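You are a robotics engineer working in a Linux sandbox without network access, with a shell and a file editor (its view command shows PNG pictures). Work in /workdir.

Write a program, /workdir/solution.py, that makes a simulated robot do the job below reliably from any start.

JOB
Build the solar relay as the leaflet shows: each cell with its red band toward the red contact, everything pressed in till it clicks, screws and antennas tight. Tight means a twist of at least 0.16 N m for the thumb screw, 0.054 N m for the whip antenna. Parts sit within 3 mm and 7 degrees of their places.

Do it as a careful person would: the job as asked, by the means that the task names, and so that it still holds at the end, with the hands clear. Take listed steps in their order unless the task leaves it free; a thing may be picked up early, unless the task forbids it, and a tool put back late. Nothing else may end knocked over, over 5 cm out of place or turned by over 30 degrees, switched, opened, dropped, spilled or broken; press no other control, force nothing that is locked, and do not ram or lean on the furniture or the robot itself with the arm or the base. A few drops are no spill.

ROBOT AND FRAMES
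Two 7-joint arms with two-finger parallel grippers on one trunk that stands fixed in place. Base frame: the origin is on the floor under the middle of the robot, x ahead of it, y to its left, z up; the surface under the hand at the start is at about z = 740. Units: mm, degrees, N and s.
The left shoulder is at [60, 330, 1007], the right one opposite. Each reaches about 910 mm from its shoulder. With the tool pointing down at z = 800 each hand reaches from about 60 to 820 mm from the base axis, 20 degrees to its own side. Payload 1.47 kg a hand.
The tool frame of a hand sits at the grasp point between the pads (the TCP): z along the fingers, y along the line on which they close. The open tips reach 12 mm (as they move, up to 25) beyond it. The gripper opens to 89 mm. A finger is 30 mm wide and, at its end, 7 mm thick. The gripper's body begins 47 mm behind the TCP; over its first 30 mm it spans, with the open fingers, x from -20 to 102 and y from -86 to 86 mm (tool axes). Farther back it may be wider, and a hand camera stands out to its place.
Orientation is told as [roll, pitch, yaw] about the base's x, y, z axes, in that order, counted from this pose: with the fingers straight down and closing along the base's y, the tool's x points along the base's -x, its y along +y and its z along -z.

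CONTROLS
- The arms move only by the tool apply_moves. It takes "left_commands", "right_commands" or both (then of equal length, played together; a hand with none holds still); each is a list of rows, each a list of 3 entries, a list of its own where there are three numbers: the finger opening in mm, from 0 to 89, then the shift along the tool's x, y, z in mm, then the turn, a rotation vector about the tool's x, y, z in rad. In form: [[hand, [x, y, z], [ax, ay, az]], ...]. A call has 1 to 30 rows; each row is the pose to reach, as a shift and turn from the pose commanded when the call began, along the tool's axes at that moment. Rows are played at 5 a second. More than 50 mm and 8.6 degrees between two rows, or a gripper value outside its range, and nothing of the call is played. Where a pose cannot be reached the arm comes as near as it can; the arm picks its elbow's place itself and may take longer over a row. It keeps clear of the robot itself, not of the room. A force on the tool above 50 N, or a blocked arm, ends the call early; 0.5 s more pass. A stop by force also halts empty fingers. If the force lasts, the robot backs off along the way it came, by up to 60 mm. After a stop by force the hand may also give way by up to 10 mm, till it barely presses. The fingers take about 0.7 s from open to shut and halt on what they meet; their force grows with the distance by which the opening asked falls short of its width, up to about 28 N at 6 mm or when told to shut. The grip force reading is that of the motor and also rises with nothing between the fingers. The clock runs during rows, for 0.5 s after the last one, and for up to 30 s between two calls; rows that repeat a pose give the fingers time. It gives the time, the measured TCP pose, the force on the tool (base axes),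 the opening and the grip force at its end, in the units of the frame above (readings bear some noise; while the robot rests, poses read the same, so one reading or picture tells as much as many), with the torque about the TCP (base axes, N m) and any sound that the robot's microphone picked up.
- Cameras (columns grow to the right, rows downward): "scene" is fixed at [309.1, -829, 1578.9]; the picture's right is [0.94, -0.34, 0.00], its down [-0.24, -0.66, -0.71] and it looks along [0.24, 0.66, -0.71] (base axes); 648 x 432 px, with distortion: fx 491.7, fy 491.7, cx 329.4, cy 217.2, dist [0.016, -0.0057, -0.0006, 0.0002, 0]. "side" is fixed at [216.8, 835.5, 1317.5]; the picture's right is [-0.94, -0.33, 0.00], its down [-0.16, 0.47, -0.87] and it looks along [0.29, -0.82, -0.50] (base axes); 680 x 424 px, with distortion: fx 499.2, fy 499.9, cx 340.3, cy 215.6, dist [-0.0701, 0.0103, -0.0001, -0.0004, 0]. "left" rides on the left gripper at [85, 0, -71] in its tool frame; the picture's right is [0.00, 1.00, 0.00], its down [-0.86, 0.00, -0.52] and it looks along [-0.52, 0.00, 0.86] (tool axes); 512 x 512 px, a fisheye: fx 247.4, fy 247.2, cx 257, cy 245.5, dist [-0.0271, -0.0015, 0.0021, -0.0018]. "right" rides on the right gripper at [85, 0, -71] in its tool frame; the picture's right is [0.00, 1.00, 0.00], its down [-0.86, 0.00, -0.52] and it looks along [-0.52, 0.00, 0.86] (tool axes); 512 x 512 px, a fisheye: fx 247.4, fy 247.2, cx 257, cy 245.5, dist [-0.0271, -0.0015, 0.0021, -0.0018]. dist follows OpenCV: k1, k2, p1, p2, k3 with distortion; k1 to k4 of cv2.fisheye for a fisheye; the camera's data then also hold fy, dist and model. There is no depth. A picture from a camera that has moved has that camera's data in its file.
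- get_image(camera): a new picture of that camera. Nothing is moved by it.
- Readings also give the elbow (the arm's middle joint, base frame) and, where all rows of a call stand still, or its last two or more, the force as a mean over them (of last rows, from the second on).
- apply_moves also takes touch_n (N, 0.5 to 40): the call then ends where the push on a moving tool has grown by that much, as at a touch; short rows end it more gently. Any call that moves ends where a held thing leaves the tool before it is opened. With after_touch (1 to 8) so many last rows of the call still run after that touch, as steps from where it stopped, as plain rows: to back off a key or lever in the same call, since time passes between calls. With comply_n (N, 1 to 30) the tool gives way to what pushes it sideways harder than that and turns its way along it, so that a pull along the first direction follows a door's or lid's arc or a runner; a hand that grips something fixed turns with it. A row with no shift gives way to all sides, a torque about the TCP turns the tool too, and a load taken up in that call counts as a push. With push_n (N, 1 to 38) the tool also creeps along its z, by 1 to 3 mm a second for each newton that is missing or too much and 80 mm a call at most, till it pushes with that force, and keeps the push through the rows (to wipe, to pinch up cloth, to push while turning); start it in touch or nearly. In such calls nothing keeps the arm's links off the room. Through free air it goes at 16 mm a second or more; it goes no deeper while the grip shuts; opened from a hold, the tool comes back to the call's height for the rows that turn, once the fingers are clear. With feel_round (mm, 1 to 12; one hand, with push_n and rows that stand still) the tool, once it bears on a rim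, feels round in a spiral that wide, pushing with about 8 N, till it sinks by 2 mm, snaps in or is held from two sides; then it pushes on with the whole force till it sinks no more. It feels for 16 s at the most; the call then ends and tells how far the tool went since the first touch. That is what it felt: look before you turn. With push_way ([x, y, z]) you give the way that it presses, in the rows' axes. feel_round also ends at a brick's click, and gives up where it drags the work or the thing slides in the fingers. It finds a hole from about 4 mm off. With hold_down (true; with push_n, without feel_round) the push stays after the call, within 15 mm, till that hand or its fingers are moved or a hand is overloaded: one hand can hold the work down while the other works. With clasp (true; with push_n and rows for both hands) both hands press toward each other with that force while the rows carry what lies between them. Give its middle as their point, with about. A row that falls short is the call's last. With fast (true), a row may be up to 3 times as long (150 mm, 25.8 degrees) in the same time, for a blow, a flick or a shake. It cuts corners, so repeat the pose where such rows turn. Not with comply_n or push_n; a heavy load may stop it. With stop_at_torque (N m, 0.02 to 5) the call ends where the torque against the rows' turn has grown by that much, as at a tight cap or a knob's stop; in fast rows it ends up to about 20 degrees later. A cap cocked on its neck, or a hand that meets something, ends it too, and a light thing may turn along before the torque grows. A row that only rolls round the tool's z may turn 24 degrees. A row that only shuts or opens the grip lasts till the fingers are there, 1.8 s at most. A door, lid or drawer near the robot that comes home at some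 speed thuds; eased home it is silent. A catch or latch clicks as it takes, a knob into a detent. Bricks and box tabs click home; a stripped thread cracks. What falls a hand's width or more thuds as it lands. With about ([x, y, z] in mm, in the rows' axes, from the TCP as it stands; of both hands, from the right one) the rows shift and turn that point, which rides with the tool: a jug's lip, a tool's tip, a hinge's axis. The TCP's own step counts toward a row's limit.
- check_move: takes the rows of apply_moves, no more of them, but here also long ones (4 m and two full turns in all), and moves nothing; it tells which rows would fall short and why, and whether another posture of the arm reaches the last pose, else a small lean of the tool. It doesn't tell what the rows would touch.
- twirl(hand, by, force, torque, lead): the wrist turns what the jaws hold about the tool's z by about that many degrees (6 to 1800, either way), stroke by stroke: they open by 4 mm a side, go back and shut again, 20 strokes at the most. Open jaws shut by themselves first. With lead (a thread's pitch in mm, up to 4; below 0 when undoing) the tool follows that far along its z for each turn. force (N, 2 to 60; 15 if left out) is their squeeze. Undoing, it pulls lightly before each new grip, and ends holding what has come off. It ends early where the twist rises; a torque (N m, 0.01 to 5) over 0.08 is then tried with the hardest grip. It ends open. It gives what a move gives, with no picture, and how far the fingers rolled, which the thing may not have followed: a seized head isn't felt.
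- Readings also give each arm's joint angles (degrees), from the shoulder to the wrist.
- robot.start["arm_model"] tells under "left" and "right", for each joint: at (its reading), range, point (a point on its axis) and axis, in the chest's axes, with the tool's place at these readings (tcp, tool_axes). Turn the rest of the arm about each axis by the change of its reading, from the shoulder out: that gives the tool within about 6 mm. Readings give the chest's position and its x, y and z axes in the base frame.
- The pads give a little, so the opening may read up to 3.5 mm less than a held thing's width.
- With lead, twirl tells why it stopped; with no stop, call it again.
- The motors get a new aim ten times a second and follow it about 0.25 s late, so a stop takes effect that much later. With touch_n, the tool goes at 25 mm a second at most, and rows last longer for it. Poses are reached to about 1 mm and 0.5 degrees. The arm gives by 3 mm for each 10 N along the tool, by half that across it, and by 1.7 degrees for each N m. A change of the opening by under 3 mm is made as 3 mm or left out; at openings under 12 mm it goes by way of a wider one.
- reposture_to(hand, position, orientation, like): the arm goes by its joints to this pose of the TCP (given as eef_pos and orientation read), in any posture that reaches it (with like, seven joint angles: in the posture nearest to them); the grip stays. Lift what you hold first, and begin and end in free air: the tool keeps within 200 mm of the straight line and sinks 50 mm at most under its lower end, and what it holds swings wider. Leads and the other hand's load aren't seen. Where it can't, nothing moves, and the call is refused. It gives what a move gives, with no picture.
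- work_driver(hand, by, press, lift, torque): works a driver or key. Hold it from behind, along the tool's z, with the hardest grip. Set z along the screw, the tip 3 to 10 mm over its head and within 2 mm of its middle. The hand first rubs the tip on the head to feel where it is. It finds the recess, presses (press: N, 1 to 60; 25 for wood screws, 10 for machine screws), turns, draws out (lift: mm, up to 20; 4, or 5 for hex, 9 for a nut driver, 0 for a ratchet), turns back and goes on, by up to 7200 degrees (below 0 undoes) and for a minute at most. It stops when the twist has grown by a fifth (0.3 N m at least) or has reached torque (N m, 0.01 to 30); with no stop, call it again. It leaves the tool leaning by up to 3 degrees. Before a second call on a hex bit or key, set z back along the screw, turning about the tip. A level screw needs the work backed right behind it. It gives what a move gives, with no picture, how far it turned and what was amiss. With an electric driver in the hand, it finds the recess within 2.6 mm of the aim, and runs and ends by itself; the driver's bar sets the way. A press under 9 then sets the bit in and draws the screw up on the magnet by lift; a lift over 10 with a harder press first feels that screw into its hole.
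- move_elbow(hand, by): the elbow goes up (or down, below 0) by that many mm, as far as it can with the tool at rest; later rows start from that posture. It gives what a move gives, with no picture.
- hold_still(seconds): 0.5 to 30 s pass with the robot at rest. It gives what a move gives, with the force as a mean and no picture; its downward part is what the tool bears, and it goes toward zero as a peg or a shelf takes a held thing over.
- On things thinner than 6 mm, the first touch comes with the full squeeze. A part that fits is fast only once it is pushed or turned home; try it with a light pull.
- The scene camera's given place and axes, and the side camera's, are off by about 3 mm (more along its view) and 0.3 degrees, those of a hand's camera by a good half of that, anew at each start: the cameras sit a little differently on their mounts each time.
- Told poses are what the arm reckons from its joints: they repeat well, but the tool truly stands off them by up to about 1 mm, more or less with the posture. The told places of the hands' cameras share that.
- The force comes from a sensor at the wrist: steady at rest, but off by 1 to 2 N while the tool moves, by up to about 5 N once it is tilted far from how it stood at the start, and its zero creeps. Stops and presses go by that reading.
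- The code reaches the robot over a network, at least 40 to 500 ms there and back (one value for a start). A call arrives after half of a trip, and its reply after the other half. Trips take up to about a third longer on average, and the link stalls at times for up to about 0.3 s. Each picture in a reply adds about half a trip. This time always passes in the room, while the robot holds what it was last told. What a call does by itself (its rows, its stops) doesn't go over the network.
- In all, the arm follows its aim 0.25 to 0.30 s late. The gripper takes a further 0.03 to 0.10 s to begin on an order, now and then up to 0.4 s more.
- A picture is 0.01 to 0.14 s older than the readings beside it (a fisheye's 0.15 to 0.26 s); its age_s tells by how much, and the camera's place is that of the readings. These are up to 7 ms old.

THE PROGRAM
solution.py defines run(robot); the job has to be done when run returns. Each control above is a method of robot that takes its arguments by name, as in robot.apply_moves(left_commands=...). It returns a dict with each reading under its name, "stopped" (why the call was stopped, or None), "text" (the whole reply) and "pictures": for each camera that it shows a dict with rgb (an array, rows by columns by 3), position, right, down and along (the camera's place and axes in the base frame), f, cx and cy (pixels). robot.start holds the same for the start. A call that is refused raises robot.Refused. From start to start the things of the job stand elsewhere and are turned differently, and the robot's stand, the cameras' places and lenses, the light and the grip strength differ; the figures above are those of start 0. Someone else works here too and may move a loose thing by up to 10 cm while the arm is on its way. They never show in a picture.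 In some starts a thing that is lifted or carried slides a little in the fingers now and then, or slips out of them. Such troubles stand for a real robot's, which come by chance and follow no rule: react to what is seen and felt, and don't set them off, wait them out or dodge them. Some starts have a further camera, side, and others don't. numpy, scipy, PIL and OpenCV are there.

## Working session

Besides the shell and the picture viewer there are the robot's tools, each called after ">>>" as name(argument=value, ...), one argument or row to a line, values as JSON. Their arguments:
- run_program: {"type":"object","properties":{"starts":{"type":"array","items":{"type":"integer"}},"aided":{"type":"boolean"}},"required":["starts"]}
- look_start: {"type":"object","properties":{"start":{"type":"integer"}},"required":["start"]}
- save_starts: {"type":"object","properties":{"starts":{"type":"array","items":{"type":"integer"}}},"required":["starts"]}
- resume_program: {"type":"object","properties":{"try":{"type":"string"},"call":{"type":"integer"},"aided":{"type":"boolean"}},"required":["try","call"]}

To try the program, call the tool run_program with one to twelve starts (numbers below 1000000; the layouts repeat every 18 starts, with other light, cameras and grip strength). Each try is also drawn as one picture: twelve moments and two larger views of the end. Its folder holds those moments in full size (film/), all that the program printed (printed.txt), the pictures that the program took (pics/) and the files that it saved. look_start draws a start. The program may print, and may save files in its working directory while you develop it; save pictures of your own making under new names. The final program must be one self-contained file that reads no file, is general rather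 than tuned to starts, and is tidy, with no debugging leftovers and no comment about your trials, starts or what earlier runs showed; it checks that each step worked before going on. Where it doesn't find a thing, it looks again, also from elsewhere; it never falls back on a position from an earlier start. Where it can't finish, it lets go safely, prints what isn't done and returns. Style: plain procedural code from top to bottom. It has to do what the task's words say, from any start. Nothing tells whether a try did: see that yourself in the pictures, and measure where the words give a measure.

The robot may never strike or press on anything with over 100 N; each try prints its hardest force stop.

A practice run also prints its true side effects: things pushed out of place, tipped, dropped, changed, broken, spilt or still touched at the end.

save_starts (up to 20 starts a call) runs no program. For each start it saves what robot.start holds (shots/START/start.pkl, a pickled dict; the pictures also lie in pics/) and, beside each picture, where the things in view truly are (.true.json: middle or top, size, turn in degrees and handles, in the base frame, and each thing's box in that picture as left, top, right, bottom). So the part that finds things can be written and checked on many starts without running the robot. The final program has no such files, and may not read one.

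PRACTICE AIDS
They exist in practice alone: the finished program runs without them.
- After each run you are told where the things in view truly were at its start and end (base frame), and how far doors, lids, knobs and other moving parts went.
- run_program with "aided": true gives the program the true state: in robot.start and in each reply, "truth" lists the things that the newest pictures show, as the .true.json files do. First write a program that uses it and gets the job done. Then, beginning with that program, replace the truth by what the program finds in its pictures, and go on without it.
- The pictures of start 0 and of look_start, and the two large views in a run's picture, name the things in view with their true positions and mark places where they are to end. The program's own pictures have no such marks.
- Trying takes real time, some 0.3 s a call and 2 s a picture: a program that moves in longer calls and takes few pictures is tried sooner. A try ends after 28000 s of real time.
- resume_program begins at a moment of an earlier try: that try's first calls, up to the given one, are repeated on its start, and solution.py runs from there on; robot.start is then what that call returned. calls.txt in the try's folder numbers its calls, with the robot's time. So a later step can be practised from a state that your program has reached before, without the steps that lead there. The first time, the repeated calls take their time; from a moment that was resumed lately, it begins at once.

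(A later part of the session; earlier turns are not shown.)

```bash
cd /workdir && ls -la && ls src runs v | head -120 && wc -l src/*.py *.py
```

```text
total 96
drwxr-xr-x  8 agent agent  4096 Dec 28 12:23 .
drwxr-xr-x 22 root  root   4096 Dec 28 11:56 ..
-rw-r--r--  1 agent agent  1957 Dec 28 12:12 ba.py
-rw-r--r--  1 agent agent  1876 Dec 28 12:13 ba2.py
-rw-r--r--  1 agent agent  1238 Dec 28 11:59 base.py
-rw-r--r--  1 agent agent  2226 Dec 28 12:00 cam.py
-rw-r--r--  1 agent agent  3258 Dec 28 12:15 dev.py
-rw-r--r--  1 agent agent  2345 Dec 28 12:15 ex.py
-rw-r--r--  1 agent agent  1949 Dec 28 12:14 meas.py
-rw-r--r--  1 agent agent   656 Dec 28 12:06 mont.py
-rw-r--r--  1 agent agent  3149 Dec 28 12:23 off.py
drwxr-xr-x  2 agent agent  4096 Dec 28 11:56 pics
drwxr-xr-x  8 agent agent  4096 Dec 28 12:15 runs
drwxr-xr-x 20 agent agent  4096 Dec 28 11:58 shots
-rw-r--r--  1 agent agent   176 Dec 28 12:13 six0r.npy
-rw-r--r--  1 agent agent 10683 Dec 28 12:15 solution.py
drwxr-xr-x  2 agent agent  4096 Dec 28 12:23 src
drwxr-xr-x  3 agent agent  4096 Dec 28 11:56 start0
-rw-r--r--  1 agent agent   333 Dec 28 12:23 t.py
-rw-r--r--  1 agent agent   257 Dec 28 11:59 up.py
drwxr-xr-x  2 agent agent  4096 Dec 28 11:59 v
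runs:
002_start1
003_start0
004_start0
005_start0
006_start0
007_start0

src:
10_core.py
20_arm.py
30_shapes.py
35_things.py
40_vision.py

v:
a.png
b.png
c.png
m0.png
m1.png
   68 src/10_core.py
   66 src/20_arm.py
  124 src/30_shapes.py
   94 src/35_things.py
  173 src/40_vision.py
   32 ba.py
   34 ba2.py
   32 base.py
   48 cam.py
   62 dev.py
   38 ex.py
   33 meas.py
   13 mont.py
   47 off.py
  234 solution.py
    6 t.py
    8 up.py
 1112 total
```

```bash
cd /workdir && cat src/10_core.py src/20_arm.py src/30_shapes.py
```

```text
"""Builds the solar relay of the leaflet. Lengths are in mm, angles in degrees, poses are 4x4 matrices."""
import math

import cv2
import numpy as np
from scipy.spatial.transform import Rotation

HANDS = ("right", "left")
TABLE = 740.0
UP = np.array([0.0, 0.0, 1.0])
STATE = {}


# ---------------------------------------------------------------- poses

def shift(x=0.0, y=0.0, z=0.0):
    pose = np.eye(4)
    pose[:3, 3] = x, y, z
    return pose


def turn(axis, degrees):
    """A turn about "x", "y", "z" or a unit vector."""
    vector = np.eye(3)["xyz".index(axis)] if isinstance(axis, str) else np.asarray(axis)
    return twist(np.r_[0, 0, 0, vector * math.radians(degrees)])


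def twist(six):
    """The pose given by a shift and a rotation vector (rad)."""
    pose = shift(*six[:3])
    pose[:3, :3] = cv2.Rodrigues(np.array(six[3:], float))[0]
    return pose


def untwist(pose):
    return np.r_[pose[:3, 3], Rotation.from_matrix(pose[:3, :3]).as_rotvec()]


def inverse(pose):
    back = np.eye(4)
    back[:3, :3] = pose[:3, :3].T
    back[:3, 3] = -pose[:3, :3].T @ pose[:3, 3]
    return back


def carry(pose, points):
    return np.asarray(points, float) @ pose[:3, :3].T + pose[:3, 3]


def unit(vectors):
    return vectors / (np.linalg.norm(vectors, axis=-1, keepdims=True) + 1e-12)


def apart(one, other):
    """Distance and angle between two poses."""
    six = untwist(inverse(one) @ other)
    return np.linalg.norm(six[:3]), math.degrees(np.linalg.norm(six[3:]))


def heading(pose):
    return math.degrees(math.atan2(pose[1, 0], pose[0, 0]))


def lifted(pose, height):
    return shift(z=height) @ pose


DOWN = np.diag([-1.0, 1.0, -1.0, 1.0])


# ---------------------------------------------------------------- arm model

def chain(hand, joints):
    """Tool poses, joint places and joint axes for rows of joint angles."""
    arm = STATE["arms"][hand]
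    angles = np.radians(joints - arm["at"])
    frames = np.broadcast_to(np.eye(3), (len(joints), 3, 3))
    origins = np.zeros((len(joints), 3))
    places, axes = [], []
    for axis, point, angle in zip(arm["axis"], arm["point"], angles.T):
        places.append(frames @ point + origins)
        axes.append(frames @ axis)
        cross = np.cross(np.eye(3), axis)
        frames = frames @ (np.eye(3) + np.sin(angle)[:, None, None] * cross
                           + (1 - np.cos(angle))[:, None, None] * (cross @ cross))
        origins = places[-1] - frames @ point
    poses = np.tile(np.eye(4), (len(joints), 1, 1))
    poses[:, :3, :3] = frames @ arm["tool_axes"].T
    poses[:, :3, 3] = frames @ arm["tcp"] + origins
    return poses, np.stack(places, 1), np.stack(axes, 1)


def solve(hand, poses, swivel=0.0, seeds=None):
    """Elbow-up joint angles for tool poses, with the third joint at swivel; and whether each pose is met."""
    arm = STATE["arms"][hand]
    poses = np.asarray(poses)
    if seeds is None:
        wrists = poses[:, :3, 3] - 240 * poses[:, :3, 2] - arm["point"][0]
        joints = np.tile([0.0, 30, swivel, 100, 0, 70, 0], (len(poses), 1))
        joints[:, 0] = np.degrees(np.arctan2(wrists[:, 1], wrists[:, 0])) * arm["axis"][0, 2]
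        between = np.swapaxes(chain(hand, joints)[0][:, :3, :3], 1, 2) @ poses[:, :3, :3]
        joints[:, 6] = arm["roll"] * np.degrees(np.arctan2(between[:, 1, 0] - between[:, 0, 1],
                                                           between[:, 0, 0] + between[:, 1, 1]))
    else:
        joints = np.array(seeds, float)
    free = [0, 1, 3, 4, 5, 6]
    for _ in range(22):
        now, places, axes = chain(hand, joints)
        off = poses[:, :3, 3] - now[:, :3, 3]
        spin = Rotation.from_matrix(poses[:, :3, :3] @ np.swapaxes(now[:, :3, :3], 1, 2)).as_rotvec()
        miss = np.concatenate([off, 250 * spin], 1)
        if np.abs(miss).max() < 0.2:
            break
        slope = np.concatenate([np.cross(axes, now[:, None, :3, 3] - places), 250 * axes], 2)[:, free]
        step = np.linalg.solve(slope @ np.swapaxes(slope, 1, 2) + 100 * np.eye(6), slope @ miss[..., None])[..., 0]
        joints[:, free] += np.degrees(step) / np.maximum(1, np.abs(step).max(1, keepdims=True) / 0.5)
        joints[:, 3] = np.maximum(joints[:, 3], 22)
    if seeds is None:
        joints[:, 6] = (joints[:, 6] + 180) % 360 - 180
    inside = ((joints > arm["range"][:, 0] + 7) & (joints < arm["range"][:, 1] - 7)).all(1)
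    return joints, inside & (np.linalg.norm(miss, axis=1) < 1.5) & (joints[:, 3] > 32)


def read_arms(start):
    chest = np.array(start["chest position"], float)
    axes = np.array(start["chest axes"], float)
    STATE["arms"] = {}
    for hand in HANDS:
        told = {key: np.array(value, float) for key, value in start["arm_model"][hand].items()}
        arm = dict(at=told["at"], range=told["range"], axis=unit(told["axis"] @ axes),
                   point=told["point"] @ axes + chest, tcp=told["tcp"] @ axes + chest,
                   tool_axes=told["tool_axes"] @ axes)
        arm["roll"] = np.sign(arm["axis"][6] @ arm["tool_axes"][2])
        STATE["arms"][hand] = arm


# ---------------------------------------------------------------- shapes

COLOURS = dict(
    wood=(196, 166, 124), mat=(172, 156, 118), paper=(205, 198, 182), black=(44, 43, 43), slate=(84, 85, 90),
    grey=(132, 134, 135), steel=(170, 165, 155), white=(215, 210, 198), cream=(205, 195, 168),
    brass=(170, 125, 48), yellow=(190, 165, 35), orange=(200, 108, 42), red=(165, 42, 38), purple=(92, 45, 122),
    blue=(42, 75, 128), navy=(45, 52, 98), teal=(52, 140, 128), green=(42, 100, 42), board=(35, 105, 58))
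NAMES = list(COLOURS)
SIGHTS = unit(np.array([(math.cos(2.39996 * k) * math.sqrt(1 - z * z), math.sin(2.39996 * k) * math.sqrt(1 - z * z), z)
                        for k, z in enumerate(np.linspace(-0.99, 0.99, 120))]))


def prism(outline, low, high, colour, taper=1.0, flat=False, place=np.eye(4)):
    """A convex solid between two heights. A flat one is only print on a face."""
    outline = np.array(outline, float)
    middle = outline.mean(0)
    count = len(outline)
    foot = carry(place, np.c_[outline, np.full(count, low)])
    top = carry(place, np.c_[middle + (outline - middle) * taper, np.full(count, high)])
    sides = unit(np.cross(np.roll(foot, -1, 0) - foot, top - foot))
    normals = np.r_[sides, [-place[:3, 2], place[:3, 2]]]
    offsets = (normals * np.r_[foot, foot[:1], top[:1]]).sum(1)
    return dict(foot=foot, top=top, normals=normals, offsets=offsets, colour=NAMES.index(colour), flat=flat)


def box(xs, ys, zs, colour, **more):
    return prism([(xs[0], ys[0]), (xs[1], ys[0]), (xs[1], ys[1]), (xs[0], ys[1])], *zs, colour, **more)


def block(x, y, length, width, zs, colour, **more):
    return box((x - length / 2, x + length / 2), (y - width / 2, y + width / 2), zs, colour, **more)


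def rod(x, y, diameter, zs, colour, **more):
    angles = np.arange(20) * math.pi / 10
    return prism(np.c_[x + diameter * 0.504 * np.cos(angles), y + diameter * 0.504 * np.sin(angles)], *zs, colour, **more)


def label(x, y, length, width, z, colour):
    return block(x, y, length, width, (z - 0.1, z + 0.1), colour, flat=True)


def hole(x, y, diameter, z, colour="black"):
    return rod(x, y, diameter, (z - 0.1, z + 0.1), colour, flat=True)


def shape(solids):
    """Solids stacked for casting rays and measuring distances."""
    corners = np.concatenate([np.r_[solid["foot"], solid["top"]] for solid in solids])
    middle = (corners.min(0) + corners.max(0)) / 2
    return dict(solids=solids, corners=corners, middle=middle, radius=np.linalg.norm(corners - middle, axis=1).max(),
                normals=np.concatenate([solid["normals"] for solid in solids]),
                offsets=np.concatenate([solid["offsets"] for solid in solids]),
                starts=np.cumsum([0] + [len(solid["offsets"]) for solid in solids[:-1]]),
                colours=np.array([solid["colour"] for solid in solids]))


def cast(model, origins, ways):
    """For rays in the model's frame: the distance to the first solid and that solid's index."""
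    along = (ways @ model["normals"].T).astype(np.float32)
    along[along == 0] = 1e-9
    steps = (model["offsets"] - origins @ model["normals"].T).astype(np.float32) / along
    enter = np.maximum.reduceat(np.where(along < 0, steps, -np.inf), model["starts"], axis=1)
    leave = np.minimum.reduceat(np.where(along > 0, steps, np.inf), model["starts"], axis=1)
    enter[(enter > leave) | (leave < 0)] = np.inf
    return enter.min(1), enter.argmin(1)


def distance(model, points):
    """About how far points in the model's frame lie outside it; below 0 inside."""
    heights = points @ model["normals"].T - model["offsets"]
    return np.maximum.reduceat(heights, model["starts"], axis=1).min(1)


def spread(start, end, pitch):
    count = max(1, round(np.linalg.norm(end - start) / pitch))
    return start + (end - start) * ((np.arange(count) + 0.5) / count)[:, None]


def edges_of(solids, pitch):
    """Points on the solids' edges: place, direction, the normals of both faces, the solid's index."""
    rows = []
    for index, solid in enumerate(solids):
        foot, top, normals = solid["foot"], solid["top"], solid["normals"]
        for k in range(len(foot)):
            lines = [(top[k - 1], top[k], k - 1, -1)]
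            if not solid["flat"]:
                lines += [(foot[k - 1], foot[k], k - 1, -2), (foot[k], top[k], k - 1, k)]
            for start, end, one, other in lines:
                for point in spread(start, end, pitch):
                    rows.append(np.r_[point, unit(end - start), normals[one % len(foot)], normals[other], index])
    return np.array(rows)


def skin_of(model, count):
    """Evenly strewn points on the outer surface: place, colour, and the area that each shows along every sight."""
    faces = []
    for solid in model["solids"]:
        foot, top = solid["foot"], solid["top"]
        for k in range(len(foot)):
            faces += [(foot[k - 1], foot[k], top[k]), (foot[k - 1], top[k], top[k - 1]),
                      (top.mean(0), top[k - 1], top[k]), (foot.mean(0), foot[k], foot[k - 1])]
    faces = np.array(faces)
    normals = np.cross(faces[:, 1] - faces[:, 0], faces[:, 2] - faces[:, 0]) / 2
    areas = np.cumsum(np.linalg.norm(normals, axis=1))
    picks = np.searchsorted(areas, (np.arange(count) + 0.5) / count * areas[-1])
    root, share = np.sqrt(np.arange(count) * 0.7548777 % 1), np.arange(count) * 0.5698403 % 1
    points = (np.c_[1 - root, root * (1 - share), root * share][:, :, None] * faces[picks]).sum(1)
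    normals = unit(normals[picks])
    depth, first = cast(model, points + 0.5 * normals, -normals)
    outer = depth > 0.45
    points, normals, first = points[outer], normals[outer], first[outer]
    shown = [np.maximum(normals @ sight, 0) * np.isinf(cast(model, points + 0.3 * normals, np.tile(sight, (len(points), 1)))[0])
             for sight in SIGHTS]
    return dict(points=points, colours=model["colours"][first], shown=np.array(shown) * areas[-1] / count)


def model_of(solids, pitch=2.5, count=700):
    model = shape(solids)
    model["edges"] = edges_of(solids, pitch)
    model["skin"] = skin_of(model, count)
    return model
```

```bash
cd /workdir && cat src/35_things.py src/40_vision.py
```

```text
# ---------------------------------------------------------------- the things' measures

SOCKETS = dict(radio=(23.5, 27), position=(69.5, 27), charger=(23.5, -27), sensor=(69.5, -27))
CELL_BAYS = (-68, -30)
KEEPER_POSTS = ((-49, 23), (-49, -23))
RINGS = ((-11, 44), (-11, -44))
FUSE_SLOT = (-49, -49)
EARS = ((-103, -20), (103, -20))
JACKS = ((-75, 40), (75, 40))
VENT = (0, 45)


def module(colour, can, can_colour, height):
    return [block(0, 0, 15, 8, (0, 7), "black"), block(0, 0, 28, 32, (7, 8.6), colour),
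            block(0, 0, *can, (8.6, height), can_colour)]


def case_solids():
    solids = [block(0, 0, 190, 120, (0, 4), "slate"), box((3, 88), (-50, 50), (4, 8.5), "board")]
    for side in (-1, 1):
        solids += [block(0, side * 58.5, 190, 3, (4, 20), "slate"), block(side * 93.5, 0, 3, 114, (4, 20), "slate")]
        solids += [rod(end * 88.5, side * 53.5, 6, (4, 27), "slate") for end in (-1, 1)]
    for x, y in EARS:
        solids += [rod(x, y, 17, (0, 20), "grey"), hole(x, y, 5.5, 20)]
    for x, y in RINGS:
        solids += [rod(x, y, 22, (4, 15.5), "white"), hole(x, y, 17, 15.5, "slate")]
    for x in CELL_BAYS:
        solids += [label(x, 11, 14, 14, 4, "red"), label(x, -11, 14, 14, 4, "black"), label(x, -7.5, 10, 5, 4.1, "white"),
                   block(x, 35.5, 18, 5, (4, 27), "red"), block(x, -35.5, 18, 5, (4, 27), "black")]
        solids += [block(x, y, 24, 9, (4, 12), "black") for y in (-23, 23)]
    for x, y in KEEPER_POSTS:
        solids += [block(x, y, 11, 10, (4, 28), "black"), block(x, y, 6, 6, (28, 36), "black")]
    for x, y in SOCKETS.values():
        solids += [block(x, y, 19, 12, (8.5, 15), "black")]
    return solids + [block(*FUSE_SLOT, 23, 9, (4, 18), "black")]


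def lid_solids():
    solids = [block(0, 0, 190, 120, (0, 30), "grey"), block(0, 0, 24, 18, (30, 50), "grey"),
              rod(*VENT, 16, (30, 36.5), "grey"), hole(*VENT, 10.5, 36.5)]
    for x, y in EARS:
        solids += [rod(x, y, 17, (0, 30), "grey"), hole(x, y, 6.5, 30)]
    for x, y in JACKS:
        solids += [rod(x, y, 10, (30, 32), "brass"), rod(x, y, 6, (32, 38), "brass")]
    return solids


def all_solids():
    return dict(
        case=case_solids(), lid=lid_solids(),
        radio=module("blue", (17, 17), "steel", 19), position=module("purple", (17, 17), "steel", 19),
        charger=module("red", (16, 16), "black", 20), sensor=module("yellow", (13, 18), "steel", 20),
        cell=[rod(0, 0, 18, (-32.5, -19), "teal"), rod(0, 0, 18, (-19, -12), "black"), rod(0, 0, 18, (-12, 12), "teal"),
              rod(0, 0, 18, (12, 19), "red"), rod(0, 0, 18, (19, 32.5), "teal"),
              hole(0, 0, 13, 32.5, "steel"), hole(0, 0, 13, -32.5, "steel")],
        fuse=[block(0, 0, 17, 3, (0, 7), "steel"), block(0, 0, 19, 6, (7, 20), "orange")],
        capsule=[rod(0, 0, 16, (0, 4), "cream"), rod(0, 0, 16, (4, 6.5), "blue"), rod(0, 0, 16, (6.5, 22), "cream"),
                 rod(0, 0, 16, (22, 24.5), "blue"), rod(0, 0, 16, (24.5, 30), "cream")],
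        keeper=[block(0, 0, 62, 13, (0, 12), "white")],
        screw=[rod(0, 0, 5, (0, 38), "steel"), rod(0, 0, 12, (38, 40), "steel"), rod(0, 0, 23, (40, 52), "black")],
        vent=[rod(0, 0, 10, (0, 6), "green"), rod(0, 0, 19, (6, 18), "green")],
        panel=[block(0, 0, 30, 24, (0, 12), "black"), block(0, 0, 110, 56, (12, 20), "black"), label(0, 0, 107, 53, 20, "navy")],
        antenna=[rod(0, 0, 14, (0, 7), "brass"), rod(0, 0, 13, (7, 32), "black"), rod(0, 0, 10.5, (32, 97), "black", taper=0.85)],
        rack=[block(0, 0, 50, 220, (0, 6), "slate"), rod(0, 88, 11, (6, 50), "slate"), rod(0, 44, 11, (6, 50), "slate"),
              rod(0, 0, 14, (6, 13), "slate")],
        tray=[block(0, 0, 140, 200, (0, 6), "slate")],
    )


def tips(opening):
    """How far the fingertips stand beyond the TCP."""
    return math.sqrt(55 ** 2 - (opening / 2 - 9) ** 2) - 30


def finger_solids(opening):
    """The ends of both fingers in the tool frame."""
    end, inner = tips(opening), opening / 2
    solids = []
    for side in (np.eye(4), turn("z", 180)):
        solids += [box((-15, 15), (inner, inner + 7), (end - 42, end), "black", place=side),
                   box((-9, 9), (inner + 7, inner + 13), (end - 42, end - 12), "black", place=side)]
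    return solids


def hand_solids(opening):
    end, inner = tips(opening), opening / 2
    solids = finger_solids(opening)
    for side in (np.eye(4), turn("z", 180)):
        solids += [box((-15, 15), (inner, inner + 20), (end - 70, end - 36), "black", place=side),
                   box((-8, 8), (inner + 20, 59 + 0.32 * opening), (end - 95, end - 45), "black", place=side)]
    return solids + [box((-27, 30), (-53, 53), (-80, -44), "white"), box((-38, 38), (-54, 54), (-260, -80), "white"),
                     box((-59, -38), (-22, 22), (-120, -80), "black")]


# ---------------------------------------------------------------- pictures

MOUNT = shift(85, 0, -71) @ turn("y", -31.1) @ turn("z", 90)


def colour_tables():
    """For each colour, how well each of 32^3 pixel values fits it in some light."""
    cube = (np.indices((32, 32, 32)).reshape(3, -1).T * 8 + 4).astype(np.float32)
    tables = []
    for name, colour in COLOURS.items():
        dim, bright, sheen = LIGHT.get(name, (0.55, 1.2, 45))
        best = np.full(len(cube), np.inf, np.float32)
        for light in np.linspace(dim, bright, 12):
            for white in np.linspace(0, sheen, 4):
                off = cube - np.minimum(np.array(colour) * light + white, 252).astype(np.float32)
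                level = off.mean(1, keepdims=True)
                best = np.minimum(best, ((off - level) ** 2).sum(1) / 9 ** 2 + level[:, 0] ** 2 / 9 ** 2)
        tables.append(np.exp(-best / 2))
    return np.array(tables)


LIGHT = dict(wood=(0.6, 1.15, 0), mat=(0.55, 1.2, 0), black=(0.3, 1.35, 0), slate=(0.6, 1.35, 0), grey=(0.7, 1.3, 0),
             steel=(0.6, 1.4, 0), white=(0.7, 1.2, 0), cream=(0.7, 1.2, 0), paper=(0.8, 1.2, 0), brass=(0.5, 1.4, 10))


def bins(rgb):
    levels = np.clip(rgb, 0, 255).astype(np.int32) >> 3
    return levels[..., 0] * 1024 + levels[..., 1] * 32 + levels[..., 2]


def pixels(view, points):
    """Where points in the camera's frame show in its fisheye picture."""
    x, y, z = points[..., 0], points[..., 1], points[..., 2]
    off = np.sqrt(x * x + y * y) + 1e-9
    angle = np.arctan2(off, z)
    square = angle * angle
    k = view["dist"]
    scale = angle * (1 + square * (k[0] + square * (k[1] + square * (k[2] + square * k[3])))) / off
    return np.stack([view["cx"] + view["f"] * x * scale, view["cy"] + view["fy"] * y * scale], -1)


def rays(view, places):
    """The directions in the camera's frame that pixels look along."""
    x, y = (places[..., 0] - view["cx"]) / view["f"], (places[..., 1] - view["cy"]) / view["fy"]
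    bent = np.hypot(x, y) + 1e-9
    angle, k = bent, view["dist"]
    for _ in range(5):
        square = angle * angle
        angle = bent / (1 + square * (k[0] + square * (k[1] + square * (k[2] + square * k[3]))))
    return np.stack([x / bent * np.sin(angle), y / bent * np.sin(angle), np.cos(angle)], -1)


def sample(image, places):
    flat = places.reshape(len(places), -1, 2).astype(np.float32)
    values = cv2.remap(image, flat[..., 0], flat[..., 1], cv2.INTER_LINEAR, borderMode=cv2.BORDER_REPLICATE)
    return values.reshape(places.shape[:-1] + image.shape[2:])


def framed(view, places):
    return np.hypot(places[..., 0] - 255.5, places[..., 1] - 255.5) < 246


def covered(view, points, screens):
    """Which points (camera frame) lie behind the screens, a list of (model, pose in the base frame)."""
    hidden = np.zeros(len(points), bool)
    ranges = np.linalg.norm(points, axis=1)
    for model, pose in screens:
        local = inverse(pose) @ view["camera"]
        ways = (points / ranges[:, None]) @ local[:3, :3].T
        middle = model["middle"] - local[:3, 3]
        near = ~hidden & (middle @ middle - np.maximum(ways @ middle, 0) ** 2 < model["radius"] ** 2)
        if near.any():
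            hidden[near] = cast(model, local[:3, 3], ways[near])[0] < ranges[near] - 1.0
    return hidden


def outline(view, model, pose, screens):
    """The model's edge points that show: model points, pixels, normals there, and the colours on both sides."""
    edges = model["edges"]
    seen = inverse(view["camera"]) @ pose
    eye = inverse(seen)[:3, 3]
    sights = unit(eye - edges[:, :3])
    one, other = (edges[:, 6:9] * sights).sum(1), (edges[:, 9:12] * sights).sum(1)
    sharp = (edges[:, 6:9] * edges[:, 9:12]).sum(1) < 0.7
    keep = (one * other < 0) | (sharp & (np.minimum(one, other) > 0))
    keep &= np.abs((edges[:, 3:6] * sights).sum(1)) < 0.93
    edges = edges[keep & framed(view, pixels(view, carry(seen, edges[:, :3])))]
    points = carry(seen, edges[:, :3])
    edges = edges[~covered(view, points + 0.6 * unit(points), [(model, pose)])
                  & ~covered(view, points, screens + [view["hand"]])]
    points = carry(seen, edges[:, :3])
    places = pixels(view, points)
    normals = unit(pixels(view, carry(seen, edges[:, :3] + 0.1 * edges[:, 3:6])) - places)[:, ::-1] * [1, -1]
    sides, keep = [], np.ones(len(edges), bool)
    for sign in (-1, 1):
        beside = rays(view, places + sign * 1.3 * normals)
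        depth, first = cast(model, eye, beside @ seen[:3, :3])
        sides.append(np.where(np.isinf(depth), -1, model["colours"][first]))
        beside = rays(view, places + sign * 2.5 * normals)
        keep &= ~covered(view, beside * np.linalg.norm(points, axis=1, keepdims=True), [view["hand"]])
    keep &= (sides[0] >= 0) | (sides[1] >= 0)
    return dict(points=edges[keep, :3], places=places[keep], normals=normals[keep], before=sides[0][keep],
                after=sides[1][keep], solid=edges[keep, 12].astype(int))


def match_edges(view, model, pose, reach, screens):
    """Looks across each edge point, up to reach pixels, for the step in colour that the model expects."""
    found = outline(view, model, pose, screens)
    found["view"] = view
    count = len(found["points"])
    if count == 0:
        return dict(found, targets=np.zeros((0, 2)), weights=np.zeros(0), offsets=np.zeros(0), worth=np.zeros(0))
    steps = np.arange(-reach - 1.5, reach + 1.6, 0.5)
    lines = found["places"][:, None] + steps[:, None] * found["normals"][:, None]
    along = found["normals"][:, None, ::-1] * [1, -1]
    profile = sum(sample(view["image"], lines + side * along) for side in (-1, 0, 1)) / 3
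    slope = np.linalg.norm(profile[:, 2:] - profile[:, :-2], axis=2) / (0.5 + profile[:, 1:-1].mean(2) / 240)
    kinds = bins(profile)
    before, after = found["before"][:, None], found["after"][:, None]
    fit_before = np.where(before >= 0, STATE["tables"][before, kinds[:, :-6]], 1 - 0.5 * STATE["tables"][after, kinds[:, :-6]])
    fit_after = np.where(after >= 0, STATE["tables"][after, kinds[:, 6:]], 1 - 0.5 * STATE["tables"][before, kinds[:, 6:]])
    here, left, right = slope[:, 2:-2], slope[:, 1:-3], slope[:, 3:-1]
    scores = (here >= left) * (here >= right) * np.maximum(here - 5, 0) / (here + 15) * (0.2 + 0.8 * fit_before) * (0.2 + 0.8 * fit_after)
    best = np.arange(count), (scores / (1 + (steps[3:-3] / reach) ** 2)).argmax(1)
    bend = np.maximum(2 * here[best] - left[best] - right[best], 1e-3)
    found["offsets"] = steps[3:-3][best[1]] + np.clip(0.25 * (right[best] - left[best]) / bend, -0.25, 0.25)
    found["targets"] = found["places"] + found["offsets"][:, None] * found["normals"]
    found["worth"] = np.where(found["before"] == found["after"], 0.3, 1.0)
    found["weights"] = scores[best] * found["worth"]
    return found


def misses(found, seen):
    """Pixel distances of the matched edges when the model stands at seen in the camera's frame."""
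    return ((pixels(found["view"], carry(seen, found["points"])) - found["targets"]) * found["normals"]).sum(1)


def adjust(residuals, weights, start, leeway, width):
    """Robust least squares; leeway says how far each value may be from 0."""
    values = np.array(start, float)
    for _ in range(4):
        now = residuals(values)
        slopes = np.array([(residuals(values + step) - now) / 1e-3 for step in np.diag(leeway) * 1e-3]).T
        trust = weights / (1 + (now / width) ** 2) ** 2
        values -= leeway * np.linalg.solve(slopes.T @ (trust[:, None] * slopes) + np.eye(len(values)),
                                           slopes.T @ (trust * now) + values / leeway)
    return values


def fit(views, model, pose, leeway, reaches=(6, 4, 2.5, 1.5), screens=(), axes=np.eye(4)):
    """Moves the model till its edges lie on the pictures' edges. Leeway: mm and degrees along and about the axes.

    Gives the pose and the share of the model's edges that the pictures bear out."""
    pivot = shift(*carry(pose, model["middle"]))
    pivot[:3, :3] = axes[:3, :3]
    local = inverse(pivot) @ pose
    leeway = np.r_[leeway[:3], np.radians(leeway[3:])]
    values = np.zeros(6)
    for reach in reaches:
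        founds = [match_edges(view, model, pivot @ twist(values) @ local, reach, list(screens)) for view in views]
        frames = [inverse(view["camera"]) @ pivot for view in views]

        def residuals(six):
            moved = twist(six) @ local
            return np.concatenate([misses(found, frame @ moved) for found, frame in zip(founds, frames)])

        weights = np.concatenate([found["weights"] for found in founds])
        values = adjust(residuals, weights, values, leeway, 0.6 * reach)
    worth = np.concatenate([found["worth"] for found in founds])
    support = (np.minimum(weights / 0.4, worth) * np.exp(-residuals(values) ** 2 / 1.2)).sum() / (worth.sum() + 5)
    return pivot @ twist(values) @ local, support
```

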